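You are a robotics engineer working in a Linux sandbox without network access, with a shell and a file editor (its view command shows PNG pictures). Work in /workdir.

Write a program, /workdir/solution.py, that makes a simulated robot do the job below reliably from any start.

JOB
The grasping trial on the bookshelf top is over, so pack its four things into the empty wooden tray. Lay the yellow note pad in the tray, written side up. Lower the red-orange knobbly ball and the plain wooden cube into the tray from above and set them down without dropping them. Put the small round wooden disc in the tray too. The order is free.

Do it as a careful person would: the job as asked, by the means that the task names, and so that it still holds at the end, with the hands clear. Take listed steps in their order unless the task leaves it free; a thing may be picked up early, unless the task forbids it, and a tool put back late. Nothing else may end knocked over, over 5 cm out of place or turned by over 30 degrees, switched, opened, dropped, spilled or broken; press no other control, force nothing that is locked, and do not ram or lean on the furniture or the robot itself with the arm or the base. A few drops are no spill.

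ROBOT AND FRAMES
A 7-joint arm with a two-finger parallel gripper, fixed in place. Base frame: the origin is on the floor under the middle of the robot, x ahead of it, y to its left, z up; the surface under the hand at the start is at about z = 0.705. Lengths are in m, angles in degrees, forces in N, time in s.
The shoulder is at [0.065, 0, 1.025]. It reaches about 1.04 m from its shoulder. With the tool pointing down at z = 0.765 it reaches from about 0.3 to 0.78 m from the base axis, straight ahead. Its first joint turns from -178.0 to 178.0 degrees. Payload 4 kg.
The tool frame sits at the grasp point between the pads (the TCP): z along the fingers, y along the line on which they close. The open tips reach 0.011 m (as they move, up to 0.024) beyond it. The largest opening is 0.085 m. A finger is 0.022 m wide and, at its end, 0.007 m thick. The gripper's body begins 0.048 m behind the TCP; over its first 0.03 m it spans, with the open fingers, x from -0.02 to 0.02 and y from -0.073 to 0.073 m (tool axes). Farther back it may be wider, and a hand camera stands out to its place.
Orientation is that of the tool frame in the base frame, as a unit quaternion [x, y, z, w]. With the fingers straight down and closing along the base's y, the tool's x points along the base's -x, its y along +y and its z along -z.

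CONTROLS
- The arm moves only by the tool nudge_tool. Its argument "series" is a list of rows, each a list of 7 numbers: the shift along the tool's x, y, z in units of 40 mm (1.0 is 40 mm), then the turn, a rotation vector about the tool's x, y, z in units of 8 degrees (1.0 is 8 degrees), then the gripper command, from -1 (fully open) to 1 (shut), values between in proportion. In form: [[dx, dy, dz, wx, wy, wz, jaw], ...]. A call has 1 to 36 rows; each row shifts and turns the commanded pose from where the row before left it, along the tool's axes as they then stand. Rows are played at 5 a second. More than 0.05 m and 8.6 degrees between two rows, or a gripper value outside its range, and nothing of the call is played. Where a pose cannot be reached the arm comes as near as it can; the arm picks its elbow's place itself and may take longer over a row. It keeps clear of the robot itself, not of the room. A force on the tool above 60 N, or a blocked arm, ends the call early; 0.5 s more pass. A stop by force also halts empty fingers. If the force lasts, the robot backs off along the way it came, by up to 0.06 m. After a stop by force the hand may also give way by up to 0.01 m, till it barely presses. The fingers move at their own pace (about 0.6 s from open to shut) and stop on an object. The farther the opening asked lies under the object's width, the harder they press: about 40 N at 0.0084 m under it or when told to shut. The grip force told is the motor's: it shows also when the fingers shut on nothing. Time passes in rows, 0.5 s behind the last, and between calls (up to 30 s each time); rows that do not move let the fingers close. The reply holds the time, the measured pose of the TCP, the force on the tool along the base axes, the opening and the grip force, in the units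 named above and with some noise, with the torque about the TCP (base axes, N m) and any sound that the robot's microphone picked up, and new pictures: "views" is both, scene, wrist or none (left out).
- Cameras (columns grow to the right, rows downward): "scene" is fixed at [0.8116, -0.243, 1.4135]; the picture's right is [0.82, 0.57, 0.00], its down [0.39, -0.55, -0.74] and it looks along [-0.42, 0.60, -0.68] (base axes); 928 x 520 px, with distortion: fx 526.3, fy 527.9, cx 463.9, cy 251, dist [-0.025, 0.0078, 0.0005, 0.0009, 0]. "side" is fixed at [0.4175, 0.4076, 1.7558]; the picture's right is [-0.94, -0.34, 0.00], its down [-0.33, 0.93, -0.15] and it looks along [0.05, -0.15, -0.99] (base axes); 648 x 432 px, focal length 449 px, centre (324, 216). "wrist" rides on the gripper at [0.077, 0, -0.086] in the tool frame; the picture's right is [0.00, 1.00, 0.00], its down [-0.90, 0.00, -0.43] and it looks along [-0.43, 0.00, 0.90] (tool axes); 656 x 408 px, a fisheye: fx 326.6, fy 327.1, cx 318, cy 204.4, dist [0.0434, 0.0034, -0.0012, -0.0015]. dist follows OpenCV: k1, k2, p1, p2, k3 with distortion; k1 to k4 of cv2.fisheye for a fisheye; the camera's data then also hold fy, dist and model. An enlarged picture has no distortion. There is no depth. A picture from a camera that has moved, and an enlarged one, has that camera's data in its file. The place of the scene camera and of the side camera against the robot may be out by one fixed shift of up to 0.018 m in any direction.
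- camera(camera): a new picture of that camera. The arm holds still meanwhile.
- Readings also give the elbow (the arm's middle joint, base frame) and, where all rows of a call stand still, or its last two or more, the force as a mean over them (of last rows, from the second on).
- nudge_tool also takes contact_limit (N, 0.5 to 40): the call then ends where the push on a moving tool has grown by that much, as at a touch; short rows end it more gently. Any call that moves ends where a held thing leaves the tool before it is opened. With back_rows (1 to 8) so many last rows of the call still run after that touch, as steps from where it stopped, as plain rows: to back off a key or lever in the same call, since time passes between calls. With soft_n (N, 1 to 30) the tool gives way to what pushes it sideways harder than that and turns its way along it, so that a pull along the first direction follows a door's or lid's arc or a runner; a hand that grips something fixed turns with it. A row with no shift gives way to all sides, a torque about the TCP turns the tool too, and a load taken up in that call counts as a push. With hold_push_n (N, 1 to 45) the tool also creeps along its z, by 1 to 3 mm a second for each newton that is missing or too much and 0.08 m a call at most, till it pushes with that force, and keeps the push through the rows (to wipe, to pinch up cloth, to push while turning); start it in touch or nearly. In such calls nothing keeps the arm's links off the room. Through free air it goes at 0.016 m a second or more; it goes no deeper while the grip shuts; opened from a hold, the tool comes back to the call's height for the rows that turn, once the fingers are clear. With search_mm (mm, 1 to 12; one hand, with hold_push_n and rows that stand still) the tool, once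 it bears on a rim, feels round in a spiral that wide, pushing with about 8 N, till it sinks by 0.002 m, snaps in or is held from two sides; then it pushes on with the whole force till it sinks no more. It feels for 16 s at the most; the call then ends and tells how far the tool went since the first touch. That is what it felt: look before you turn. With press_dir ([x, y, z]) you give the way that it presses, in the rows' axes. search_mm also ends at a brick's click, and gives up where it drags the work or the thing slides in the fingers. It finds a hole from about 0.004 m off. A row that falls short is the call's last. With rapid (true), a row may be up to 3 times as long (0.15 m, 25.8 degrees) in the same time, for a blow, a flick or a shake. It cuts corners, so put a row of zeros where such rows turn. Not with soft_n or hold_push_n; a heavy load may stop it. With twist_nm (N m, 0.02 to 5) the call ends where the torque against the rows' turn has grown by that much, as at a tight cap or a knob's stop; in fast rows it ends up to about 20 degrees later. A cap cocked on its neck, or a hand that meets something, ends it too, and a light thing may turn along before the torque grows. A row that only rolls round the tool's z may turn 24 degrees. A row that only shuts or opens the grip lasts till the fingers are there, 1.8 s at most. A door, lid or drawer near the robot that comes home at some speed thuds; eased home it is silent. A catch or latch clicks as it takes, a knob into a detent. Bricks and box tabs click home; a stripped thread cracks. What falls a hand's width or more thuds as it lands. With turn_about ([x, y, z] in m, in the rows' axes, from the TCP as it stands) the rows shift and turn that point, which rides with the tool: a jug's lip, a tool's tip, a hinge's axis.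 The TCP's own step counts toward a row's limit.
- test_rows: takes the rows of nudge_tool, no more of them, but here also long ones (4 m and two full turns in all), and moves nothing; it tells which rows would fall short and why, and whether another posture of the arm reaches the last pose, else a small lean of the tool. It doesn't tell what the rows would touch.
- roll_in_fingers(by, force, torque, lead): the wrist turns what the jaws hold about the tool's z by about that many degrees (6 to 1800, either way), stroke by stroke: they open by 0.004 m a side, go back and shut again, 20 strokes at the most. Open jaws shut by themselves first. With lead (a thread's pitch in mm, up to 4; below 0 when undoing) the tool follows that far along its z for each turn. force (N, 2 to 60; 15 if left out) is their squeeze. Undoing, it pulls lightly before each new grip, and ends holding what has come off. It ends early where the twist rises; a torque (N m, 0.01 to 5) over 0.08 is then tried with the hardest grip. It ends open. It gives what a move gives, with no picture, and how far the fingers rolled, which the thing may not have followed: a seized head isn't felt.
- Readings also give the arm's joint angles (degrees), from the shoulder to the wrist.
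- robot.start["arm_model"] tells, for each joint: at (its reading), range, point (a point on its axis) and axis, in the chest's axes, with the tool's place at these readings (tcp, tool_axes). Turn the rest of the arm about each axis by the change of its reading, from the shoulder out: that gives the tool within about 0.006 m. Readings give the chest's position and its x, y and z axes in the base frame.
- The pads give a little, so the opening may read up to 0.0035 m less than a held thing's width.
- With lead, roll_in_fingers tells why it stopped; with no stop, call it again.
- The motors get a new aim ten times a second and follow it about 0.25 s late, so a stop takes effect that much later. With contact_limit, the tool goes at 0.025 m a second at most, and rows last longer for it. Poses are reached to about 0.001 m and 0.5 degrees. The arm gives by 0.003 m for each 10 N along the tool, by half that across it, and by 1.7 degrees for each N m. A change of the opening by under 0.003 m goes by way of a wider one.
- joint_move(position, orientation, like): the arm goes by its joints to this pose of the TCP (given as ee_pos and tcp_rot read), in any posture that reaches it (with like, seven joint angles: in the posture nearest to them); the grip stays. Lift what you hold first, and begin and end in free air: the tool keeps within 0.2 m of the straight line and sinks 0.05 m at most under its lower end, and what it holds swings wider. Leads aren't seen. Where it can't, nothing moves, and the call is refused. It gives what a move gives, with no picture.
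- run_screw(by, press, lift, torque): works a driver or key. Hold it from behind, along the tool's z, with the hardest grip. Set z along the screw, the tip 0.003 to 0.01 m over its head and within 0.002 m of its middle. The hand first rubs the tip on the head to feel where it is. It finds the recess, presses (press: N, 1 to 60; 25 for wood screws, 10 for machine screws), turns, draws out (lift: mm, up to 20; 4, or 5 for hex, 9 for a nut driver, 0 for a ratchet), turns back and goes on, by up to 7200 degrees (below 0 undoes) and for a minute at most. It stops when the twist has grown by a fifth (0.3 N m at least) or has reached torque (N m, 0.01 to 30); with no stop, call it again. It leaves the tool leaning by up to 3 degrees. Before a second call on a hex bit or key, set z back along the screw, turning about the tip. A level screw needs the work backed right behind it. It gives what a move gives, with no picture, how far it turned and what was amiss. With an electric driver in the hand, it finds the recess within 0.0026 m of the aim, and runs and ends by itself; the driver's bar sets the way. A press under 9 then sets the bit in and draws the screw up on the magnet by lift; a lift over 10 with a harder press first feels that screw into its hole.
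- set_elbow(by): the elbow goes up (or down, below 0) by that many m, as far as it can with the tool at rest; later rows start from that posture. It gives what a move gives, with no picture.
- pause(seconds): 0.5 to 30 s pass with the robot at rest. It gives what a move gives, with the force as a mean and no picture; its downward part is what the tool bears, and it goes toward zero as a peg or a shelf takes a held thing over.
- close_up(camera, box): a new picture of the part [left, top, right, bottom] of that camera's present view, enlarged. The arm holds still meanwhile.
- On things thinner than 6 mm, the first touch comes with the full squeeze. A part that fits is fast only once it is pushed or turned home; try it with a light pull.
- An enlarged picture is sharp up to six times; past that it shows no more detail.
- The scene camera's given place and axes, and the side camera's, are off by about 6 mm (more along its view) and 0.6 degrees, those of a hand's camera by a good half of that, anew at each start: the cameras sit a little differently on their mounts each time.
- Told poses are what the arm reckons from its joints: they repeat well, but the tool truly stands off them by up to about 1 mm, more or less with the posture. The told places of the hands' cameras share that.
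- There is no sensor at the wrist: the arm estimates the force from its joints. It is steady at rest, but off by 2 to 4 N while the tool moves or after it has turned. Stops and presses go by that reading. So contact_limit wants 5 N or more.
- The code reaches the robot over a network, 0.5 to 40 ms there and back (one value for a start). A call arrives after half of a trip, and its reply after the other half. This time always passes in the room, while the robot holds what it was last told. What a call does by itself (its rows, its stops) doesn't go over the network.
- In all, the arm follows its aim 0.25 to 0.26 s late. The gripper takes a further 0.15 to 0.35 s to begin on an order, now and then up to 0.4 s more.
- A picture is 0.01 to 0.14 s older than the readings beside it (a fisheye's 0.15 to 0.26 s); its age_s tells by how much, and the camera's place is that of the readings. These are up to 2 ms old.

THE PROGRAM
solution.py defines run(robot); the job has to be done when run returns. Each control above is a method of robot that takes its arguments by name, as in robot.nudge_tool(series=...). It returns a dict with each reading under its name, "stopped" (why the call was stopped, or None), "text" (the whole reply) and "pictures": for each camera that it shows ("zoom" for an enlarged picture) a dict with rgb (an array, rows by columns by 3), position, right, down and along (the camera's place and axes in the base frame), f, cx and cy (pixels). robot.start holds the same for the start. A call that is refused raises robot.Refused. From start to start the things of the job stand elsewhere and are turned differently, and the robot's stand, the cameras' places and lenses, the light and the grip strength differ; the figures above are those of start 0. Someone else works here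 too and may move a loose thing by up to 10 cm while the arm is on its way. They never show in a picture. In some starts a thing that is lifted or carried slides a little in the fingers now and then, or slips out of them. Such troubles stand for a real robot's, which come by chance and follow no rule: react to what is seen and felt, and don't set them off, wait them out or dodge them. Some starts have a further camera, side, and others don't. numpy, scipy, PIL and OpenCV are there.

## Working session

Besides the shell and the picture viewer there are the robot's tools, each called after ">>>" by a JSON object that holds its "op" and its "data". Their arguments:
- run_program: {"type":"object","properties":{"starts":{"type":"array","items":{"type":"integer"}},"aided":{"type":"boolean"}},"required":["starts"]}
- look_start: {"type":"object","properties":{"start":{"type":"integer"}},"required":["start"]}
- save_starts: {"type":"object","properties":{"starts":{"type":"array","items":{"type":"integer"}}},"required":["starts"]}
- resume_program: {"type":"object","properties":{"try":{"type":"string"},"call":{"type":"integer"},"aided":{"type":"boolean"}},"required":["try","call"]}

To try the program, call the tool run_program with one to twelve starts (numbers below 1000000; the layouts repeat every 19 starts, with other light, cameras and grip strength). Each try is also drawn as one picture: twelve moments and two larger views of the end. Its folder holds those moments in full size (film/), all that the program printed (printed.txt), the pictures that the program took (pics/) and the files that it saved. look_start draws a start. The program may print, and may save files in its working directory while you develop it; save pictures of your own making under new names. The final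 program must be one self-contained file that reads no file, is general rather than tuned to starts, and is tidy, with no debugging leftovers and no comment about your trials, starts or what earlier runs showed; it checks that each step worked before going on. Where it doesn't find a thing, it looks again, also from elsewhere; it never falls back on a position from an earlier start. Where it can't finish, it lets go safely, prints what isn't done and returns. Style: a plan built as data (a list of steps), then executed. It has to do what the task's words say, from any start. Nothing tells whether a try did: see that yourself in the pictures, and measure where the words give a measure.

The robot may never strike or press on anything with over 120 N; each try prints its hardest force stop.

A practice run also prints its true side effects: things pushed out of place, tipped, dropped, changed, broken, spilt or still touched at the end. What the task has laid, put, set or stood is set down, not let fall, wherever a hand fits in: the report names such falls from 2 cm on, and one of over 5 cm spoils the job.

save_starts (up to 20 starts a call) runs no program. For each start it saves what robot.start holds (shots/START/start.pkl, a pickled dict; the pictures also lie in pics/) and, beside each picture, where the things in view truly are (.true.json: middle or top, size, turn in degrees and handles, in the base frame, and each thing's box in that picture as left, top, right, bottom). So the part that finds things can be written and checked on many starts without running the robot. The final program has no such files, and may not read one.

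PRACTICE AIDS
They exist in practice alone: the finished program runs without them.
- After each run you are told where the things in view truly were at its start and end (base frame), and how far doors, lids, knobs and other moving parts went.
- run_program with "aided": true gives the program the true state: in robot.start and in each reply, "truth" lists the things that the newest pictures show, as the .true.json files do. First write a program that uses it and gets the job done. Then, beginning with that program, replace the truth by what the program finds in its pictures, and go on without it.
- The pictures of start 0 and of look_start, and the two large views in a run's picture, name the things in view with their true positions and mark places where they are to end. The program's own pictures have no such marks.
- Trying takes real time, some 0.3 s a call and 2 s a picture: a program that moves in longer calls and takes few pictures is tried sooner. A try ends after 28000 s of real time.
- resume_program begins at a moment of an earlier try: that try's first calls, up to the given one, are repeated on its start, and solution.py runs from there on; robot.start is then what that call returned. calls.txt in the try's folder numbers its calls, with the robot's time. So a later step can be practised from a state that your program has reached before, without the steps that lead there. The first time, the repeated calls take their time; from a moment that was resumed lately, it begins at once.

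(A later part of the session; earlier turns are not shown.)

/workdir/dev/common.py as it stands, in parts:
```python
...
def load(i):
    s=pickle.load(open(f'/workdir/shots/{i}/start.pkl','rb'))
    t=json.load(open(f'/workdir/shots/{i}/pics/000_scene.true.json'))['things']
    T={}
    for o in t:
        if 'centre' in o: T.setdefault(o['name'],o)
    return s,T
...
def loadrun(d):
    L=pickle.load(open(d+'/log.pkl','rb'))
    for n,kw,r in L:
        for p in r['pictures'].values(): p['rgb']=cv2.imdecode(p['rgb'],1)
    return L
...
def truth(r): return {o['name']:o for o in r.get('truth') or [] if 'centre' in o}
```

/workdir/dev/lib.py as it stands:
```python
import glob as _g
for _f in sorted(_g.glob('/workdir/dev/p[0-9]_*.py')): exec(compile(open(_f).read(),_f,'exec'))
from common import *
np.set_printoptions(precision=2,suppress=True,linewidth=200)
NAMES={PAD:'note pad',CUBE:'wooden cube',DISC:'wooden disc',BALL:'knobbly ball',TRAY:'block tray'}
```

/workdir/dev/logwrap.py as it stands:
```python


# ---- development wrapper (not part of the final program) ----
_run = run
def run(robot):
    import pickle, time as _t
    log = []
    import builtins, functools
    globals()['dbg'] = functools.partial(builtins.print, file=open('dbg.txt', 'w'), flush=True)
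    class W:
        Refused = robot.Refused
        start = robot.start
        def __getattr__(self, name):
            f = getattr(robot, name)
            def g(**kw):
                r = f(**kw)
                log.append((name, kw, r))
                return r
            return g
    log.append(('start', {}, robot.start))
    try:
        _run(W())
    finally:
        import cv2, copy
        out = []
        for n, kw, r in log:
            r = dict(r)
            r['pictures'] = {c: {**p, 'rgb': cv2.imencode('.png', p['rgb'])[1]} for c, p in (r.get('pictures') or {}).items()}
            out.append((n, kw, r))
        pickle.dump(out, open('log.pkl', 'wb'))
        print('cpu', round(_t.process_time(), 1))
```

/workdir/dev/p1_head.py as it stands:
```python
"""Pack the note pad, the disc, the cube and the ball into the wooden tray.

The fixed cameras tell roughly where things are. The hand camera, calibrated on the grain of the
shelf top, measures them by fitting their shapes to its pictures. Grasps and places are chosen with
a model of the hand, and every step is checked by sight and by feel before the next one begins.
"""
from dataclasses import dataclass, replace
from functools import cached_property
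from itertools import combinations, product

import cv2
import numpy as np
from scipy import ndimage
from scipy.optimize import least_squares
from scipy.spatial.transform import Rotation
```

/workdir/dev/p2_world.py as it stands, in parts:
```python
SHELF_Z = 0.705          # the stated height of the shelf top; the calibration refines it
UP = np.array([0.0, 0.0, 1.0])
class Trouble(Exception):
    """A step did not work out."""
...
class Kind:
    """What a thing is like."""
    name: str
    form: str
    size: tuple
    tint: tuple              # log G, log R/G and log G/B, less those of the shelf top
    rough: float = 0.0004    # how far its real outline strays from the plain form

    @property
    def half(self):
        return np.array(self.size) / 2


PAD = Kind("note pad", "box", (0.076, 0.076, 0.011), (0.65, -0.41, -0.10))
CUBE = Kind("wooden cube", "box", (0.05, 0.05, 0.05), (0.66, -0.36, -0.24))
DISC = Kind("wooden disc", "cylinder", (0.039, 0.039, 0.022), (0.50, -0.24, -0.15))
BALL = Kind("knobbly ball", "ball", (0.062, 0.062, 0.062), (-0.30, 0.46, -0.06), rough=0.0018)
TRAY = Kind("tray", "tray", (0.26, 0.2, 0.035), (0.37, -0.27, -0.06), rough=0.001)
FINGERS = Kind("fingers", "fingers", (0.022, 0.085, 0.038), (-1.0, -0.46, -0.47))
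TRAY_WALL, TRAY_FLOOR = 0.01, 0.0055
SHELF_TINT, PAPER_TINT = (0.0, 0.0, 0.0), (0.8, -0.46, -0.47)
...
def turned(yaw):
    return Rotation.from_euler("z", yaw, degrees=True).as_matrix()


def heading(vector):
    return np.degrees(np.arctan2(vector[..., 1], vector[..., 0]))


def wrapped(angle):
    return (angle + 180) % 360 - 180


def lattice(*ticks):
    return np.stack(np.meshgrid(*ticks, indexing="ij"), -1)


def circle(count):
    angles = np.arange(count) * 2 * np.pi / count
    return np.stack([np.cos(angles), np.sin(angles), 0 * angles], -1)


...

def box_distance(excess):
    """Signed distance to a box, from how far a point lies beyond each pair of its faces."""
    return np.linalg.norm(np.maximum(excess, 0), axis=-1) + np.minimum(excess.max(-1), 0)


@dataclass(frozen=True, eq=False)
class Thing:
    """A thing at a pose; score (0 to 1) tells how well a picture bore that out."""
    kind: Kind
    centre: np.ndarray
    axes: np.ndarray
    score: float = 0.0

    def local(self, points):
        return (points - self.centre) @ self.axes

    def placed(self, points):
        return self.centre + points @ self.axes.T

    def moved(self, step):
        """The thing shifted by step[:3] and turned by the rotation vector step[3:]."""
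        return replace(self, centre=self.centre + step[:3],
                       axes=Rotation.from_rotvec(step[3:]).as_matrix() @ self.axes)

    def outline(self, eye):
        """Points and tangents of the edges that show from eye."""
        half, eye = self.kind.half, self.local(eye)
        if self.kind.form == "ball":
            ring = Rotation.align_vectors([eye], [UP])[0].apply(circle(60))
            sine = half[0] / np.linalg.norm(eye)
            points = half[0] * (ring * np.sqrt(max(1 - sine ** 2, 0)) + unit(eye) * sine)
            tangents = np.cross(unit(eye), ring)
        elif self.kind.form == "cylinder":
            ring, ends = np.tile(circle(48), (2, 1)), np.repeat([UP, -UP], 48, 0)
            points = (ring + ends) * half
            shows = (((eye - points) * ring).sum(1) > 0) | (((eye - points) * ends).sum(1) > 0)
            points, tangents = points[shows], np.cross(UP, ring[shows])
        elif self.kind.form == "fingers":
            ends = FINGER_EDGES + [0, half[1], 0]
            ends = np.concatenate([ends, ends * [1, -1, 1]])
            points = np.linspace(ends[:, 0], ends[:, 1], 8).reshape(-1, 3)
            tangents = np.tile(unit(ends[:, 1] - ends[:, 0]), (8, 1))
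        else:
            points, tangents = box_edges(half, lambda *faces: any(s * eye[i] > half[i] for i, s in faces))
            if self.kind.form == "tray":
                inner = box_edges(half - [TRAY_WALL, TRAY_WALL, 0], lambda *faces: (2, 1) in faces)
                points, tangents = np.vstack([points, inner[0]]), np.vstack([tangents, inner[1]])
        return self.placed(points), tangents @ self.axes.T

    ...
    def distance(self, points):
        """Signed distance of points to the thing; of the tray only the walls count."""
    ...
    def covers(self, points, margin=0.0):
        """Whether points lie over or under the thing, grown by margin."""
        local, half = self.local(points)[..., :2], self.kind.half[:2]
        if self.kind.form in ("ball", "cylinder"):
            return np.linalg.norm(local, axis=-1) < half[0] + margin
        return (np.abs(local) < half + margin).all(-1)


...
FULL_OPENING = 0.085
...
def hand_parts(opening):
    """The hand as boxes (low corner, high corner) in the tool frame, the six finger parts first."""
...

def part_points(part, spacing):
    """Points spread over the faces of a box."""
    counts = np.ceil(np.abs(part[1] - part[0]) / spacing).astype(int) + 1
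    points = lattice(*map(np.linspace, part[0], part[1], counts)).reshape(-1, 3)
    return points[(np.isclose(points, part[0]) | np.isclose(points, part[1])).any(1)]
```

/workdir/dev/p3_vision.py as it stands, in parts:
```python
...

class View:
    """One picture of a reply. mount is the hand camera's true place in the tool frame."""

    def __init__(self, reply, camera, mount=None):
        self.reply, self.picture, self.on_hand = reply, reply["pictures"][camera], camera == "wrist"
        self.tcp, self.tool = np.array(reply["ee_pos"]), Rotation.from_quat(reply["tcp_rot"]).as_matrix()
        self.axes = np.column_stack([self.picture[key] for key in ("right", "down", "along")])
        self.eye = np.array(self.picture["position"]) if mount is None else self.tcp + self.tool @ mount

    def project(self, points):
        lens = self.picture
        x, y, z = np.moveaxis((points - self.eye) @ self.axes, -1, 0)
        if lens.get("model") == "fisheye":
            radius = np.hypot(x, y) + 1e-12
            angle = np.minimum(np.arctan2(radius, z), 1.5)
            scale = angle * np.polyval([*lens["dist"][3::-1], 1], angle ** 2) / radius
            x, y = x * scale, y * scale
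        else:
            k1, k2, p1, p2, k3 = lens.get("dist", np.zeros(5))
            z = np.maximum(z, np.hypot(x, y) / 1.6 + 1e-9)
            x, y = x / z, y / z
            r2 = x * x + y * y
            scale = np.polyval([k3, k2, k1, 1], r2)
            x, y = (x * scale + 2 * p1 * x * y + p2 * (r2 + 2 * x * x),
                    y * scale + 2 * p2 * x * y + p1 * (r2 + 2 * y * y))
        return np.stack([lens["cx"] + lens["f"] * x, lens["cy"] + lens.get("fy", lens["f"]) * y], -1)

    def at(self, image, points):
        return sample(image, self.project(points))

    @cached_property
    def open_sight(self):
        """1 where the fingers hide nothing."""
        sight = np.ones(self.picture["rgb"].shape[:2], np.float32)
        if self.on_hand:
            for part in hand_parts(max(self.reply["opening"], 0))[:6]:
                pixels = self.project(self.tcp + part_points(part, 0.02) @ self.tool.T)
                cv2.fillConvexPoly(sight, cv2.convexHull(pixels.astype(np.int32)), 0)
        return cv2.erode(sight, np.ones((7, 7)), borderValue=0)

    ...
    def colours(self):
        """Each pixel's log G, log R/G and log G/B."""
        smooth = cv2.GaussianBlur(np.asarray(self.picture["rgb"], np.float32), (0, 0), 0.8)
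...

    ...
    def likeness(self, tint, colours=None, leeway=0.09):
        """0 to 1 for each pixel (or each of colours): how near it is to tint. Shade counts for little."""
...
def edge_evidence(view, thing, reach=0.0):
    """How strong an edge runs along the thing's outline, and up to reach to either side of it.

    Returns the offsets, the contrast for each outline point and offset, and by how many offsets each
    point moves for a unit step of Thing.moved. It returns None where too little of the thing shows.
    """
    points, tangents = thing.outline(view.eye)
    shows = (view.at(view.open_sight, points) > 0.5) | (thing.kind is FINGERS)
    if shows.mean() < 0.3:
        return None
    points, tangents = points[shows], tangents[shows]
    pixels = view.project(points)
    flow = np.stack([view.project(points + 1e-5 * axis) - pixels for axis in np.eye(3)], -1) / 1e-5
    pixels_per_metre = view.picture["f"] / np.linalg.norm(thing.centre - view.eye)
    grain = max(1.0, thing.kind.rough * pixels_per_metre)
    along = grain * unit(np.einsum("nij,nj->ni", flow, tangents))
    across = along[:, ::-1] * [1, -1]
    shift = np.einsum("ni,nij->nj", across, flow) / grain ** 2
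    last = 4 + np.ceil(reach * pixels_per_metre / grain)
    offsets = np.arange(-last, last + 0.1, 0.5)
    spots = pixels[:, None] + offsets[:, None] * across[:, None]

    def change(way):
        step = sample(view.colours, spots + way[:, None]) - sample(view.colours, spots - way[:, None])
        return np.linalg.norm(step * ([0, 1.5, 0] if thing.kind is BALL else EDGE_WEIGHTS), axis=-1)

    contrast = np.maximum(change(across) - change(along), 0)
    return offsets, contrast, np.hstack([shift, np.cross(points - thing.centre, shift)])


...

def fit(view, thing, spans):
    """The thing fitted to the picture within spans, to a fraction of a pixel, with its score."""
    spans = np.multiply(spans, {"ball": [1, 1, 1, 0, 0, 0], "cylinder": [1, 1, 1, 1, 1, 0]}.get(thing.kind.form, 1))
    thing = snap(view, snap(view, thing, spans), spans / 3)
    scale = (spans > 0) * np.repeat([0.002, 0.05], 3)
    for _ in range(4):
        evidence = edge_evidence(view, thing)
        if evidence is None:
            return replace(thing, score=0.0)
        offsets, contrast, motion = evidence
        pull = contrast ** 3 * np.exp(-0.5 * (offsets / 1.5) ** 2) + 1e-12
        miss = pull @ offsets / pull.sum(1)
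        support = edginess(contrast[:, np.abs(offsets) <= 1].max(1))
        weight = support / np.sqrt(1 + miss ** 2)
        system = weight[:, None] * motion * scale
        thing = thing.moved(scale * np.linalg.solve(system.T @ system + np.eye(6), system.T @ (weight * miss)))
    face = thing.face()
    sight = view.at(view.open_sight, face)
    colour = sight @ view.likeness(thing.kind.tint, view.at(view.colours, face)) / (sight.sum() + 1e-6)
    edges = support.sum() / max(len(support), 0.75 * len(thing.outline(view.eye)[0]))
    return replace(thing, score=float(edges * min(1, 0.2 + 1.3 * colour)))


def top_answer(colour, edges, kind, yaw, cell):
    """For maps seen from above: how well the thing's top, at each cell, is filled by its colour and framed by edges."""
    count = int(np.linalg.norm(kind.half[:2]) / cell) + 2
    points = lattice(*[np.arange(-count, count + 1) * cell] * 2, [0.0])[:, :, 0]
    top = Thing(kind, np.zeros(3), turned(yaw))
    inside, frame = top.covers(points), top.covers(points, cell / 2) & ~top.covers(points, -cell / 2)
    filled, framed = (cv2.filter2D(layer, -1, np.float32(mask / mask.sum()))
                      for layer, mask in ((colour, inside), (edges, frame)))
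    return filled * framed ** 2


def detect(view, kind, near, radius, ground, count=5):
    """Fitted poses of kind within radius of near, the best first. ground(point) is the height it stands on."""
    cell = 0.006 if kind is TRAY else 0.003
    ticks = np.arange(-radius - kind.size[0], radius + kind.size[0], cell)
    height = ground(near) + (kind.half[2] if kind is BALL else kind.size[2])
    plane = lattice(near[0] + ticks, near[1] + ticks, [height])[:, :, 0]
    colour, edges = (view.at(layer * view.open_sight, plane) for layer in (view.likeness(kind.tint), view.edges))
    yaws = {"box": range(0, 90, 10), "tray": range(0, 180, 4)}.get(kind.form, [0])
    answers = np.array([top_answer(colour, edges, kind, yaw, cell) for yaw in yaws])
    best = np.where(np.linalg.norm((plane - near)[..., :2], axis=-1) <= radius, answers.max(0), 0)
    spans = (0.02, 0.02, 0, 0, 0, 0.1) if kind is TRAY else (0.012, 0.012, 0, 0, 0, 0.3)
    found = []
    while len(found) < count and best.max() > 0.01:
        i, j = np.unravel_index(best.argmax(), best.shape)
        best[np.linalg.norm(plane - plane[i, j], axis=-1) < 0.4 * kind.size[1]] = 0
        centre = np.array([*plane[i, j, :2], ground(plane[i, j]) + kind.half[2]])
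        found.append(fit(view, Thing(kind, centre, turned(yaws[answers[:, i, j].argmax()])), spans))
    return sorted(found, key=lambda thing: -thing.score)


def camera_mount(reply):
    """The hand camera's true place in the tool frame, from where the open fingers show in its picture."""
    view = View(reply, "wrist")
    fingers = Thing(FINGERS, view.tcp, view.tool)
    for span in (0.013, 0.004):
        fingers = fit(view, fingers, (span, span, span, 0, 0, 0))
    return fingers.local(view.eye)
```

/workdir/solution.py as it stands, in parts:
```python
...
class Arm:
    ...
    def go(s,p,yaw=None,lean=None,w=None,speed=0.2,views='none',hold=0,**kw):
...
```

```bash
cd /workdir/dev; python3 - <<'E'
s=open('p2_world.py').read()
a=s.index('@dataclass(frozen=True, eq=False)\nclass Thing'); b=s.index('    def outline')
s=s[:a]+'''@dataclass(frozen=True, eq=False)
class Pose:
    centre: np.ndarray
    axes: np.ndarray

    def local(self, points):
        return (points - self.centre) @ self.axes

    def placed(self, points):
        return self.centre + points @ self.axes.T

    def moved(self, step):
        """Shifted by step[:3] and turned by the rotation vector step[3:]."""
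        return replace(self, centre=self.centre + step[:3],
                       axes=Rotation.from_rotvec(step[3:]).as_matrix() @ self.axes)

    def raised(self, by):
        return replace(self, centre=self.centre + by * UP)

    def no_lower_than(self, height):
        return self.raised(max(0.0, height - self.centre[2]))

    def carried(self, before, after):
        """Taken along by a body that goes from the pose before to the pose after."""
        return replace(self, centre=after.placed(before.local(self.centre)),
                       axes=after.axes @ before.axes.T @ self.axes)


@dataclass(frozen=True, eq=False)
class Thing(Pose):
    """A thing at a pose; score (0 to 1) tells how well a picture bore that out."""
    kind: Kind
    score: float = 0.0

    @cached_property
    def hull(self):
        """Points that span the thing."""
        half = self.kind.half
        if self.kind.form == "ball":
            rings = [circle(16) * np.cos(angle) + UP * np.sin(angle) for angle in np.radians(range(-90, 91, 30))]
            return self.placed(half * np.vstack(rings))
        if self.kind.form == "cylinder":
            return self.placed(half * np.vstack([circle(24) - UP, circle(24) + UP]))
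        return self.placed(box_points(np.array([-half, half]), half[0] / 3))

    @property
    def foot(self):
        return self.hull[:, 2].min()

    @property
    def top(self):
        return self.hull[:, 2].max()

    @property
    def tilt(self):
        return np.degrees(np.arccos(min(1.0, abs(self.axes[2, 2]))))

'''+s[b:]
a=s.index('def part_points'); pp=s[a:]; s=s[:a].rstrip()+'\n'
pp=pp.replace('part_points(part,','box_points(box,').replace('part[','box[').replace('faces of a box.','faces of a box (low corner, high corner).')
s=s.replace('def box_distance',pp+'\n\ndef box_distance')
s+='''

@cache
def hand_points(opening):
    return np.vstack([box_points(part, 0.008) for part in hand_parts(opening)])
'''
s=s.replace('''        if self.kind.form == "ball":
            return np.linalg.norm(local, axis=-1) - half[0]''','''        if self.kind.form == "ball":      # nothing that comes from above gets under it
            return np.linalg.norm(np.maximum(points - self.centre, [-np.inf, -np.inf, 0]), axis=-1) - half[0]''')
open('p2_world.py','w').write(s)
s=open('p1_head.py').read().replace('import cached_property','import cache, cached_property').replace('from scipy.optimize import least_squares\n','').replace('import Rotation','import Rotation, Slerp').replace('from dataclasses','from collections import Counter, namedtuple\nfrom dataclasses')
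open('p1_head.py','w').write(s)
s=open('p3_vision.py').read()
s=s.replace('Thing(kind, np.zeros(3), turned(yaw))','Thing(np.zeros(3), turned(yaw), kind)').replace('Thing(kind, centre, turned(yaws[answers[:, i, j].argmax()]))','Thing(centre, turned(yaws[answers[:, i, j].argmax()]), kind)').replace('Thing(FINGERS, view.tcp, view.tool)','Thing(view.tool.centre, view.tool.axes, FINGERS)')
a=s.index('class View'); b=s.index('    def project')
s=s[:a]+'''def tool_pose(reply):
    return Pose(np.array(reply["ee_pos"]), Rotation.from_quat(reply["tcp_rot"]).as_matrix())


class View:
    """One picture of a reply. mount is the hand camera's true place in the tool frame."""

    def __init__(self, reply, camera, mount=None):
        self.picture, self.tool = reply["pictures"][camera], tool_pose(reply)
        self.axes = np.column_stack([self.picture[key] for key in ("right", "down", "along")])
        self.eye = np.array(self.picture["position"]) if mount is None else self.tool.placed(mount)
        self.open_sight = np.pad(np.ones(np.subtract(self.picture["rgb"].shape[:2], 6), np.float32), 3)
        if camera == "wrist":
            for part in hand_parts(max(reply["opening"], 0))[:6]:
                self.hide(self.tool.placed(box_points(part, 0.02)))

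    def hide(self, points):
        """Marks the pixels that a convex body covers as telling nothing."""
        patch = cv2.convexHull(self.project(points).astype(np.int32))
        cv2.fillConvexPoly(self.open_sight, patch, 0)
        cv2.polylines(self.open_sight, [patch], True, 0, 7)

'''+s[b:]
a=s.index('    @cached_property\n    def open_sight'); b=s.index('    @cached_property\n    def colours')
s=s[:a]+s[b:]
s=s.replace('if shows.mean() < 0.3:','if shows.mean() < 0.15:').replace('''def fit(view, thing, spans):
    """The thing fitted to the picture within spans, to a fraction of a pixel, with its score."""''','''def fit(view, thing, spans, share=0.75):
    """The thing fitted to the picture within spans, with its score; a full score wants that share of it in sight."""''').replace('0.75 * len(thing','share * len(thing')
s+='''

def shows_writing(view, pad):
    """Whether there are dark strokes on the pad's upper side."""
    ticks = np.linspace(-0.8, 0.8, 64)
    light = view.at(view.colours[..., 0], pad.placed(lattice(ticks, ticks, [1.0])[:, :, 0] * PAD.half))
    return np.mean(cv2.morphologyEx(light, cv2.MORPH_BLACKHAT, np.ones((7, 7))) > 0.08) > 0.01
'''
open('p3_vision.py','w').write(s)
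E
cat > p4_map.py <<'E'


class Surroundings:
    """Where the shelf top ends and what else stands on it, carved out of the hand camera's pictures.

    Space is free where a picture shows the shelf top, paper or a thing of the job behind it.
    """
    CELL, LEVELS, EXTENT = 0.006, 24, 1.1
    WALL_GAP = 0.02          # the room that is counted on behind the shelf's far edge

    def __init__(self):
        ticks = np.arange(-self.EXTENT, self.EXTENT, self.CELL)
        self.cells = lattice(ticks, ticks, [SHELF_Z])[:, :, 0]
        self.wood, self.bare, self.foreign = np.zeros((3, len(ticks), len(ticks)), bool)
        self.free = np.zeros((len(ticks), len(ticks), self.LEVELS), bool)

    def add(self, view):
        def over(mask, points):
            return view.at(mask * view.open_sight, points) > 0.5

        def without_specks(mask, size):
            return cv2.medianBlur(np.uint8(mask), size) > 0

        near = np.linalg.norm(self.cells - view.eye, axis=-1) < 1.9 * (view.eye[2] - SHELF_Z)
        wood = without_specks(view.likeness(SHELF_TINT) > 0.15, 3)
        paper = without_specks(view.likeness(PAPER_TINT) > 0.4, 21)
        known = without_specks(np.max([view.likeness(kind.tint) for kind in (PAD, DISC, BALL)], 0) > 0.15, 5)
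        self.wood[near] |= over(wood, self.cells[near])
        self.bare[near] |= over(wood | paper, self.cells[near])
        self.foreign[near] |= over(~(wood | paper | known), self.cells[near])
        columns = self.cells[near][:, None] + np.outer(np.arange(self.LEVELS) * self.CELL, UP)
        self.free[near] |= over(wood | paper | known, columns)

    def shelf(self, things):
        """The cells of the shelf top, with the gaps closed where something stands on it."""
        seen = ndimage.binary_opening(self.wood, iterations=2)
        seen |= np.any([thing.covers(self.cells) for thing in things], 0)
        radius = 0.1 / self.CELL
        return ndimage.distance_transform_edt(ndimage.distance_transform_edt(~seen) <= radius) > radius

    def heights(self, things):
        """For each cell, how high something other than the things may stand on it."""
        taken = self.foreign & ~self.bare & self.shelf(things)
        taken &= ~np.any([thing.covers(self.cells, 0.006) for thing in things], 0)
        return taken * np.maximum(self.CELL * np.cumprod(~self.free, -1).sum(-1), 0.015)

    def wall_distance(self, things):
        """For each cell, how far it is from the wall, which is taken to rise behind the shelf."""
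        offsets = (self.cells - SHOULDER)[..., :2]
        bearing, radius = np.rint(heading(offsets)).astype(int) % 360, np.linalg.norm(offsets, axis=-1)
        edge = ndimage.maximum(radius * self.shelf(things), bearing, np.arange(360))
        behind = radius > np.where(edge > 0, edge + self.WALL_GAP, self.EXTENT)[bearing]
        return self.CELL * (ndimage.distance_transform_edt(~behind) - ndimage.distance_transform_edt(behind))

    def index(self, points):
        """Points as fractional indices of cell and level."""
        return np.moveaxis((points - self.cells[0, 0]) / self.CELL, -1, 0)
E
cat > p5_plan.py <<'E'


# ---------------------------------------------------------------------------------------------
# Choosing grasps and places
# ---------------------------------------------------------------------------------------------

SHOULDER = np.array([0.06, 0.0, 1.025])
WRIST = np.array([0.0, 0.0, -0.31])      # the wrist joint in the tool frame
WRIST_REACH = (0.27, 0.722)              # its distance from the shoulder, short of the elbow's stops
WRIST_ROOM = 0.11                        # it keeps this far from the wall and from what hangs there
ROOM = 0.012                             # the clearance that the hand would like to have
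LEANS = (0, 6, 12, 18, 24, 30)


def tool_axes(yaw, lean):
    """Fingers down with the camera on the side of yaw, and their tips leaning towards that side."""
    return Rotation.from_euler("ZY", [yaw, -lean], degrees=True).as_matrix() @ np.diag([1.0, -1.0, -1.0])


def bearing(point):
    return heading(point - SHOULDER)


def opening_for(kind):
    return min(FULL_OPENING, kind.size[0] + 0.014 + 2 * kind.rough)


class Space:
    """The room that the hand has round a place: among the things, the clutter and the wall."""

    def __init__(self, surroundings, things, near, but):
        self.surroundings, self.others = surroundings, [thing for thing in things if thing.kind is not but]
        self.wall = surroundings.wall_distance(things)
        self.corner = np.maximum(surroundings.index(near).astype(int) - 50, 0) * [1, 1, 0]
        heights = surroundings.heights(things)[self.corner[0]:, self.corner[1]:][:100, :100]
        empty = heights[..., None] <= surroundings.CELL * np.arange(surroundings.LEVELS + 8)
        self.clutter = surroundings.CELL * (ndimage.distance_transform_edt(empty) - 0.5
                                            - ndimage.distance_transform_edt(~empty)) + empty.all()

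    def wall_distance(self, points):
        return ndimage.map_coordinates(self.wall, self.surroundings.index(points)[:2], order=1, mode="nearest")

    def clearance(self, points):
        index = self.surroundings.index(points) - self.corner[:, None]
        return min(ndimage.map_coordinates(self.clutter, index, order=1, mode="nearest").min(),
                   self.wall_distance(points).min(), *[thing.distance(points).min() for thing in self.others])

    def reaches(self, pose):
        """Whether the arm can bring the tool straight down to pose."""
        wrists = np.array([pose.raised(lift).placed(WRIST) for lift in (0, 0.1)])
        spans = np.linalg.norm(wrists - SHOULDER, axis=1)
        return (WRIST_REACH[0] < spans.min() and spans.max() < WRIST_REACH[1]
                and self.wall_distance(wrists).min() > WRIST_ROOM)

    def best(self, options, points):
        """Of (cost, tool pose) options the one with room for points (tool frame), and its clearance."""
        best, least = None, np.inf
        for cost, pose in sorted(options, key=lambda option: option[0]):
            if cost >= least:
                break
            if self.reaches(pose):
                clearance = self.clearance(pose.placed(points))
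                cost += 10 * max(0.0, ROOM - clearance) ** 2 / ROOM
                if cost < least:
                    best, least = (pose, clearance), cost
        if best is None:
            raise Trouble("it is out of reach")
        return best


def twist_cost(pose):
    """The wrist's last joint is at mid-range with the camera on the far side, and at its stop opposite."""
    twist = abs(wrapped(heading(pose.axes[:, 0]) - bearing(pose.centre)))
    return 0.0001 * twist + 0.002 * max(0.0, twist - 150)


def choose_slot(kind, tray, packed):
    """The middle of a free quarter of the tray; the nearer ones are for the flat things."""
    quarters = [np.array([x, y, 0]) for x, y in product((-1, 1), repeat=2)]
    free = [quarter for quarter in quarters
            if not any((tray.local(thing.centre) * quarter)[:2].min() > 0 for thing in packed)]
    slots = sorted((tray.placed(quarter * 0.45 * (TRAY.half - TRAY_WALL)) for quarter in free),
                   key=lambda slot: np.linalg.norm(slot - SHOULDER))
    waiting = [flat for flat in (PAD, DISC) if all(thing.kind is not flat for thing in packed)]
    return slots[waiting.index(kind) if kind in waiting else len(waiting)]


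def choose_grasp(space, thing, slot):
    """A tool pose round the thing, leaning as much as it takes to reach slot, and its clearance."""
    kind = thing.kind
    needed = next((lean for lean in LEANS if space.reaches(Pose(slot, tool_axes(bearing(slot) + 30, lean)))),
                  LEANS[-1])
    options = []
    for yaw, lean in product(range(0, 360, 90 if kind.form == "box" else 10), LEANS):
        pose = Pose(thing.centre, thing.axes @ tool_axes(yaw, lean))
        tips = thing.local(pose.placed(hand_points(kind.size[0] - kind.give)))[:, 2].min()
        back = max(0.0, kind.tip_gap - kind.half[2] - tips)
        pose = replace(pose, centre=thing.centre + back * thing.axes[:, 2])
        options.append((twist_cost(pose) + max(0.004 * (needed - lean), 0.001 * (lean - needed)), pose))
    return space.best(options, hand_points(opening_for(kind)))


def choose_place(space, held, tool, tray, slot):
    """A tool pose that has the held thing lie flat on the tray's floor near slot, and its clearance."""
    room = TRAY.half[:2] - TRAY_WALL - held.kind.half[:2] - 0.004
    height = TRAY_FLOOR - TRAY.half[2] + held.kind.half[2]
    spots = tray.placed(lattice(*[np.linspace(-r, r, int(r / 0.003)) for r in room], [height]).reshape(-1, 3))
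    options = []
    for yaw in range(0, 360, 15):
        pose = tool.carried(held, Pose(slot, tray.axes @ turned(yaw)))
        cost = twist_cost(pose) + 0.01 * (held.kind.form == "box" and yaw % 90 != 0)
        options += [(cost + np.hypot(*shift[:2]), Pose(pose.centre + shift, pose.axes)) for shift in spots - slot]
    return space.best(options, np.vstack([hand_points(opening_for(held.kind)), tool.local(held.hull)]))
E
cat > p6_arm.py <<'E'


# ---------------------------------------------------------------------------------------------
# Moving
# ---------------------------------------------------------------------------------------------

class Arm:
    """Takes the tool along straight lines and keeps the newest reply."""
    ROW_SHIFT, ROW_TURN, ROW_TIME, MOST_ROWS = 0.04, 8.0, 0.2, 36

    def __init__(self, robot):
        self.robot, self.reply, self.asked_opening = robot, robot.start, FULL_OPENING

    @property
    def pose(self):
        return tool_pose(self.reply)

    @property
    def opening(self):
        return self.reply["opening"]

    def line(self, start, goal, speed):
        """Poses a row apart from start to goal; the hand turns the way round that its last joint allows."""
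        yaws = [heading(pose.axes[:, 1]) for pose in (start, goal)]
        joint = self.reply["joint angles"][6] - wrapped(bearing(goal.centre) - bearing(start.centre))
        turn = wrapped(yaws[1] - yaws[0])
        if abs(turn) > 10:
            turn = wrapped(joint + turn) - joint
        leans = Rotation.from_matrix([turned(-yaw) @ pose.axes for yaw, pose in zip(yaws, (start, goal))])
        angle = abs(turn) + np.degrees((leans[0].inv() * leans[1]).magnitude())
        way = goal.centre - start.centre
        count = int(max(np.linalg.norm(way) / (speed * self.ROW_TIME), angle / self.ROW_TURN)) + 1
        return [Pose(start.centre + share * way,
                     turned(yaws[0] + share * turn) @ Slerp([0, 1], leans)(share).as_matrix())
                for share in np.linspace(0, 1, count + 1)[1:]]

    def play(self, goals, speed, rest, views="none", **options):
        """Goes through goals and then rests for so many rows. Returns why it was stopped, if it was."""
        poses = [self.pose]
        for goal in goals:
            poses += self.line(poses[-1], goal, speed)
        poses += [poses[-1]] * rest
        rows = []
        for before, after in zip(poses, poses[1:]):
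            turn = Rotation.from_matrix(before.axes.T @ after.axes).as_rotvec(degrees=True)
            rows.append(np.r_[before.local(after.centre) / self.ROW_SHIFT, turn / self.ROW_TURN,
                              1 - 2 * self.asked_opening / FULL_OPENING].tolist())
        while rows:
            series, rows = rows[:self.MOST_ROWS], rows[self.MOST_ROWS:]
            self.reply = self.robot.nudge_tool(series=series, views="none" if rows else views, **options)
            if self.reply["stopped"]:
                break
        return self.reply["stopped"]

    def move(self, *goals, speed=0.2):
        """Moves through free air."""
        stopped = self.play(goals, speed, rest=2)
        if stopped:
            raise Trouble(stopped)
        if np.linalg.norm(self.pose.centre - goals[-1].centre) > 0.015:
            raise Trouble("the arm fell short")

    def feel(self, goal, speed=0.025):
        """Moves slowly till the goal or till the tool touches something; returns whether it was stopped."""
        return bool(self.play([goal], speed, rest=2, contact_limit=6))

    def set_opening(self, opening):
        self.asked_opening = opening
        self.play([], 0, rest=3)

    def picture(self, camera):
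        return {**self.reply, **self.robot.camera(camera=camera)}

    def reset(self, towards):
        """Goes, in free air, to an elbow-up posture that faces a point."""
        angle = bearing(towards)
        position = SHOULDER + turned(angle) @ [0.42, 0, -0.07]
        orientation = Rotation.from_matrix(tool_axes(angle, 0)).as_quat()
        try:
            self.reply = self.robot.joint_move(position=position.tolist(), orientation=orientation.tolist(),
                                               like=[float(angle), 20, 0, 100, 0, 60, 0])
        except self.robot.Refused:
            self.play([Pose(position, tool_axes(angle, 0))], 0.2, rest=2)
E
cat > p7_job.py <<'E'


# ---------------------------------------------------------------------------------------------
# The steps of the job
# ---------------------------------------------------------------------------------------------

TRAVEL_Z = SHELF_Z + 0.15                    # the empty hand clears everything on the shelf from here up
GAZE = np.array([-0.26, 0.0, 0.966])         # the hand camera's line of sight past the fingers (tool frame)
SURE, LIKELY = 0.6, 0.4                      # scores: for a new find, and for a thing seen where it was expected
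NUDGE = (0.006, 0.006, 0, 0, 0, 0.08)        # spans within which a known thing is measured again


class Packer:
    """Knows where the things were last seen and does the steps of the plan."""

    def __init__(self, robot):
        self.robot, self.arm, self.surroundings = robot, Arm(robot), Surroundings()
        self.fixed_cameras = [camera for camera in robot.start["pictures"] if camera != "wrist"]
        self.things = {}
        self.mount = None
        self.in_hand = None      # the held thing, in the tool frame

    # Looking

    def ground(self, kind):
        """The height that kind stands on, as a function of the place."""
        tray = None if kind is TRAY else self.things.get(TRAY)
        return lambda point: SHELF_Z + (TRAY_FLOOR if tray and tray.covers(point) else 0.0)

    def in_tray(self, thing):
        tray = self.things[TRAY]
        return tray.covers(thing.hull, -TRAY_WALL / 2).all() and thing.foot < tray.top - 0.01

    def packed(self, but=None):
        return [thing for kind, thing in self.things.items() if kind not in (TRAY, but) and self.in_tray(thing)]

    def space(self, near, but):
        return Space(self.surroundings, list(self.things.values()), near, but)

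    def look(self):
        return View(self.arm.picture("wrist"), "wrist", self.mount)

    def look_down_at(self, point):
        """Takes the empty hand above a place and looks at it."""
        point = np.array([*point[:2], SHELF_Z + 0.02])
        for lean in range(10, 50, 5):
            axes = tool_axes(bearing(point), lean)
            pose = Pose(point - axes @ (0.27 * GAZE + self.mount), axes).no_lower_than(TRAVEL_Z)
            if np.linalg.norm((pose.placed(WRIST) - SHOULDER)[:2]) < 0.55:
                break
        self.arm.asked_opening = FULL_OPENING
        self.arm.move(self.arm.pose.no_lower_than(TRAVEL_Z), pose)
        view = self.look()
        self.surroundings.add(view)
        return view

    def sightings(self, views, kind):
        """Where the fixed cameras' views suggest that kind is, the likeliest first."""
        found = [thing for view in views for thing in detect(view, kind, SHOULDER, 0.95, self.ground(kind))]
        return sorted(found, key=lambda thing: -thing.score)

    def places_to_look(self, kind):
        """Where it was last seen, where the fixed cameras now see something like it, then all over the shelf."""
        if kind in self.things:
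            yield self.things[kind].centre
        views = [View(self.arm.picture(camera), camera) for camera in self.fixed_cameras]
        yield from [thing.centre for thing in self.sightings(views, kind)[:4] if thing.score > LIKELY]
        spots = SHOULDER * [1, 1, 0] + SHELF_Z * UP + np.concatenate([0.45 * circle(16), 0.67 * circle(24)])
        wood = np.max([view.at(cv2.blur(view.likeness(SHELF_TINT), (61, 61)), spots) for view in views], 0)
        yield from sorted(spots[wood > 0.2], key=lambda spot: np.linalg.norm(spot - self.arm.pose.centre))[:8]

    def search(self, kind):
        """Finds kind with the hand camera from straight above, and returns that view."""
        for place in self.places_to_look(kind):
            for _ in range(3):
                view = self.look_down_at(place)
                found = detect(view, kind, place, 0.25, self.ground(kind))
                dbg("  search", kind.name, place, [(f.centre.round(4), round(f.score, 2)) for f in found[:2]])
                if not found or found[0].score < LIKELY:
                    break
                if np.linalg.norm((found[0].centre - place)[:2]) > 0.05:
                    place = found[0].centre
                elif found[0].score > SURE:
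                    self.things[kind] = found[0]
                    return view
                else:
                    break
        self.things.pop(kind, None)
        raise Trouble(f"the {kind.name} is nowhere to be seen")

    def look_into_tray(self):
        """Measures the tray and what lies in it, and returns the view."""
        view = self.search(TRAY)
        tray = self.things[TRAY]
        for kind in ORDER:
            found = detect(view, kind, tray.centre, 0.2, self.ground(kind))
            if found and found[0].score > SURE:
                self.things[kind] = found[0]
            elif kind in self.things and self.in_tray(self.things[kind]):
                self.things[kind] = fit(view, self.things[kind], NUDGE)
        dbg("  tray holds", [(t.kind.name, t.centre.round(4), round(t.score, 2)) for t in self.packed()])
        return view

    # Holding

    @property
    def held(self):
        return self.in_hand.carried(ORIGIN, self.arm.pose)

    def grips(self, kind):
        return -0.006 < self.arm.opening - (kind.size[0] - kind.give) < 0.004 + kind.give

    def check_hold(self):
        """Measures how the held thing sits in the fingers now, and returns the view past it."""
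        if not self.grips(self.in_hand.kind):
            raise Trouble("it slipped out of the fingers")
        view = self.look()
        seen = fit(view, self.held, (0.005, 0.005, 0.012, 0, 0, 0), share=0.5)
        seen = fit(view, seen, (0.002, 0.002, 0.002, 0.08, 0.08, 0), share=0.5)
        dbg("  hold", self.arm.reply["t"], (view.tool.local(seen.centre) * 1000).round(1), round(seen.tilt, 1), round(seen.score, 2), self.arm.opening)
        if seen.score > LIKELY:
            self.in_hand = seen.carried(view.tool, ORIGIN)
        view.hide(self.held.hull)
        return view

    def tray_stands(self, view):
        """Whether the tray is still where it was measured."""
        seen = fit(view, self.things[TRAY], NUDGE, share=0.2)
        dbg("  tray", ((seen.centre - self.things[TRAY].centre) * 1000).round(1), round(seen.score, 2))
        return seen.score > LIKELY

    def carrying_height(self, start, goal):
        """How high the foot of a carried thing has to be to pass over all that stands between two points."""
        things = [thing for kind, thing in self.things.items() if kind is not self.in_hand.kind]
        tops = SHELF_Z + self.surroundings.heights(list(self.things.values()))
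        for thing in things:
            tops = np.maximum(tops, thing.top * thing.covers(self.surroundings.cells))
        offsets, way = (self.surroundings.cells - start)[..., :2], (goal - start)[:2]
        aside = offsets - np.clip(offsets @ way / (way @ way + 1e-9), 0, 1)[..., None] * way
        below = tops[np.linalg.norm(aside, axis=-1) < self.in_hand.kind.half[0] + 0.03]
        return max(below.max(), self.things[TRAY].top) + 0.025

    def place_for_held(self):
        kind, tray = self.in_hand.kind, self.things[TRAY]
        slot = choose_slot(kind, tray, self.packed(but=kind))
        place, clearance = choose_place(self.space(tray.centre, kind), self.held, self.arm.pose, tray, slot)
        dbg("  place", place.centre.round(4), slot.round(4), round(clearance, 4))
        if clearance < 0:
            raise Trouble("the tray has no room for it within reach")
        return place

    def let_go(self):
        """Opens the fingers just enough and draws the hand straight up."""
        kind, self.things[self.in_hand.kind] = self.in_hand.kind, self.held
        self.arm.set_opening(opening_for(kind))
        self.in_hand = None
        self.arm.move(self.arm.pose.raised(0.07), speed=0.08)

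    # The steps

    def survey(self, _):
        """Finds the things roughly in the fixed cameras, takes up a good posture and calibrates the hand camera."""
        views = [View(self.robot.start, camera) for camera in self.fixed_cameras]
        for kind in (TRAY, *ORDER):
            self.things.update({kind: thing for thing in self.sightings(views, kind)[:1] if thing.score > LIKELY})
        self.arm.reset(towards=self.things.get(TRAY, self.arm.pose).centre)
        replies = (self.robot.start, self.arm.picture("wrist"), self.arm.picture("wrist"))
        self.mount = np.median([camera_mount(reply) for reply in replies], 0)
        dbg("  mount", self.mount * 1000, self.arm.reply["joint angles"])

    def locate(self, kind):
        """Measures the tray and then the thing from above."""
        self.look_into_tray()
        self.search(kind)

    def grasp(self, kind):
        """Comes down on the thing in stages, measuring it again at each, and closes the fingers on it."""
        thing = self.things[kind]
        slot = choose_slot(kind, self.things[TRAY], self.packed(but=kind))
        pose, clearance = choose_grasp(self.space(thing.centre, kind), thing, slot)
        dbg("  grasp", pose.centre.round(4), round(heading(pose.axes[:, 0])), round(np.degrees(np.arcsin(pose.axes[2, 0]))), round(clearance, 4))
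        if clearance < ROOM / 2:
            for side in circle(4) @ turned(bearing(thing.centre) + 45).T:
                self.look_down_at(thing.centre + 0.1 * side)
            pose, clearance = choose_grasp(self.space(thing.centre, kind), thing, slot)
            dbg("  grasp", pose.centre.round(4), round(heading(pose.axes[:, 0])), round(np.degrees(np.arcsin(pose.axes[2, 0]))), round(clearance, 4))
        if clearance < -0.002:
            raise Trouble("the fingers have no room round it")
        self.arm.asked_opening = opening_for(kind)
        tips = pose.placed(hand_points(opening_for(kind)))[:, 2].min()
        self.arm.move(pose.no_lower_than(TRAVEL_Z - 0.02), pose.raised(0.075))
        for lift in (thing.top + 0.01 - tips, 0.0, None):
            seen = fit(self.look(), thing, NUDGE, share=0.5)
            dbg("  stage", self.arm.reply["t"], ((seen.centre - thing.centre) * 1000).round(1), (self.arm.pose.local(seen.centre) * 1000).round(1), round(seen.score, 2))
            if seen.score < LIKELY or np.linalg.norm(seen.centre - thing.centre) > 0.005:
                raise Trouble("it has moved")
            pose, thing = pose.carried(thing, seen), seen
            if lift is not None and self.arm.feel(pose.raised(lift)):
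                raise Trouble("the hand met something on its way down")
        self.things[kind], self.in_hand = thing, thing.carried(self.arm.pose, ORIGIN)
        self.arm.set_opening(kind.size[0] - kind.give - 0.012)
        dbg("  grip", self.arm.opening, self.arm.reply["gripper_force"], self.arm.reply["joint angles"])
        if not self.grips(kind):
            raise Trouble("the fingers did not close on it")

    def carry(self, _):
        """Lifts the thing clear of all on its way and takes it over its place in the tray."""
        start, place = self.arm.pose, self.place_for_held()
        height = self.carrying_height(start.centre, place.centre)
        dbg("  height", round(height - SHELF_Z, 3))
        self.arm.move(start.raised(height - self.held.foot), speed=0.08)
        self.check_hold()
        lifted = self.arm.pose.raised(height - self.held.foot)
        self.arm.move(lifted, place.no_lower_than(lifted.centre[2]), speed=0.12)

    def set_down(self, _):
        """Lowers the thing till it touches the tray's floor, and only then lets go."""
        floor = SHELF_Z + TRAY_FLOOR
        if not self.tray_stands(self.check_hold()):
            raise Trouble("the tray has moved")
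        place = self.place_for_held()
        self.arm.move(place.no_lower_than(self.arm.pose.centre[2]), speed=0.08)
        self.arm.feel(place.raised(0.012))
        self.tray_stands(self.check_hold())
        touched = self.arm.feel(place.raised(-0.008), speed=0.01)
        self.check_hold()
        dbg("  down", touched, round(self.held.foot - floor, 4), (self.arm.pose.centre - place.centre).round(4))
        if not touched or self.held.foot > floor + 0.005:
            raise Trouble("it did not come down on the tray's floor")
        self.let_go()

    def confirm(self, kind):
        """Sees that the thing lies in the tray as it should."""
        view = self.look_into_tray()
        thing = self.things.get(kind)
        if thing is None or thing.score < LIKELY or not self.in_tray(thing):
            raise Trouble("it is not in the tray")
        if kind is PAD and not shows_writing(view, thing):
            raise Trouble("its written side is not up")

    def withdraw(self, _):
        self.arm.move(self.arm.pose.no_lower_than(TRAVEL_Z))

    def recover(self):
        """After a step that failed: sets down what is still held and takes the open hand up."""
        if self.in_hand and self.grips(self.in_hand.kind):
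            self.arm.feel(self.arm.pose.raised(SHELF_Z - 0.005 - self.held.foot), speed=0.015)
            self.let_go()
        self.in_hand = None
        self.arm.move(self.arm.pose.raised(0.07), speed=0.08)


ORIGIN = Pose(np.zeros(3), np.eye(3))
ORDER = (PAD, DISC, CUBE, BALL)
Step = namedtuple("Step", "action kind")


def packing_steps(kind):
    return [Step(action, kind) for action in ("locate", "grasp", "carry", "set_down", "confirm")]


def run(robot):
    packer, failures = Packer(robot), Counter()
    plan = [Step("survey", None)] + [step for kind in ORDER for step in packing_steps(kind)]
    while plan:
        step = plan.pop(0)
        dbg(step.action, step.kind and step.kind.name, packer.arm.reply["t"])
        try:
            getattr(packer, step.action)(step.kind)
        except (Trouble, robot.Refused) as trouble:
            print("TROUBLE", step.action, step.kind.name, packer.arm.reply["t"], str(trouble)[:100])
            dbg("TROUBLE", trouble)
            packer.recover()
            failures[step.kind] += 1
            plan = [other for other in plan if other.kind is not step.kind]
            if failures[step.kind] < 5:
                plan += packing_steps(step.kind)
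E
python3 - <<'E'
s=open('/workdir/dev/p2_world.py').read()
s=s.replace('''    rough: float = 0.0004    # how far its real outline strays from the plain form
''','''    rough: float = 0.0004    # how far its real outline strays from the plain form
    tip_gap: float = 0.008   # how far over its foot the finger tips stay
    give: float = 0.0        # how much narrower it gets in a firm grip
''').replace("(0.65, -0.41, -0.10))","(0.65, -0.41, -0.10), tip_gap=0.0018)").replace("(0.50, -0.24, -0.15))","(0.50, -0.24, -0.15), tip_gap=0.003)").replace("rough=0.0018)","rough=0.0018, give=0.015)")
open('/workdir/dev/p2_world.py','w').write(s)
E
cat > build.sh <<'E'
#!/bin/bash
cd /workdir/dev
if [ "$1" = final ]; then cat p[0-9]_*.py | grep -v '^ *dbg(' > ../solution.py
else cat p[0-9]_*.py $1 logwrap.py > ../solution.py; fi
python3 -m py_compile ../solution.py; rm -rf ../__pycache__
E
chmod +x build.sh; ./build.sh
cat > t_map.py <<'E'
from lib import *
import time
cal=pickle.load(open('cal.pkl','rb')); ims=[]
for d in ['../runs/007_start10','../runs/007_start9','../runs/006_start5']:
    L=loadrun(d); S=Surroundings(); T=truth(L[0][2])
    things=[Thing(np.array(T[n]['centre']),turned(T[n].get('yaw',0)),k) for k,n in NAMES.items()]
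    R=[r for n,k,r in L[1:] if 'wrist' in r['pictures'] and r['ee_pos'][2]>0.85]
    for sel in (R[3:5],R[5:]):
        t=time.time()
        for r in sel: S.add(View(r,'wrist',cal[d]))
        t1=time.time(); sp=Space(S,things,things[0].centre,PAD); print((t1-t)/len(sel),time.time()-t1)
        h=S.heights(things); im=np.zeros(h.shape+(3,),np.uint8); im[S.shelf(things)]=(120,80,40); im[S.bare&S.shelf(things)]=(160,110,60); im[sp.wall<0]=(60,60,60)
        im[h>0]=cv2.applyColorMap(np.uint8(h/0.15*255),cv2.COLORMAP_JET)[h>0][:,::-1]
        ims.append(cv2.resize(im[180:350,150:330],None,fx=3,fy=3,interpolation=0))
cv2.imwrite('v1.jpg',np.vstack([np.hstack(ims[0::2]),np.hstack(ims[1::2])])[:,:,::-1])
E
python3 t_map.py
```

```text
0.10749030113220215 0.2502584457397461
0.08763104677200317 0.2000892162322998
0.07751834392547607 0.22321057319641113
0.0790480204990932 0.22689604759216309
0.06540393829345703 0.17970991134643555
0.06390307166359642 0.1853501796722412
```

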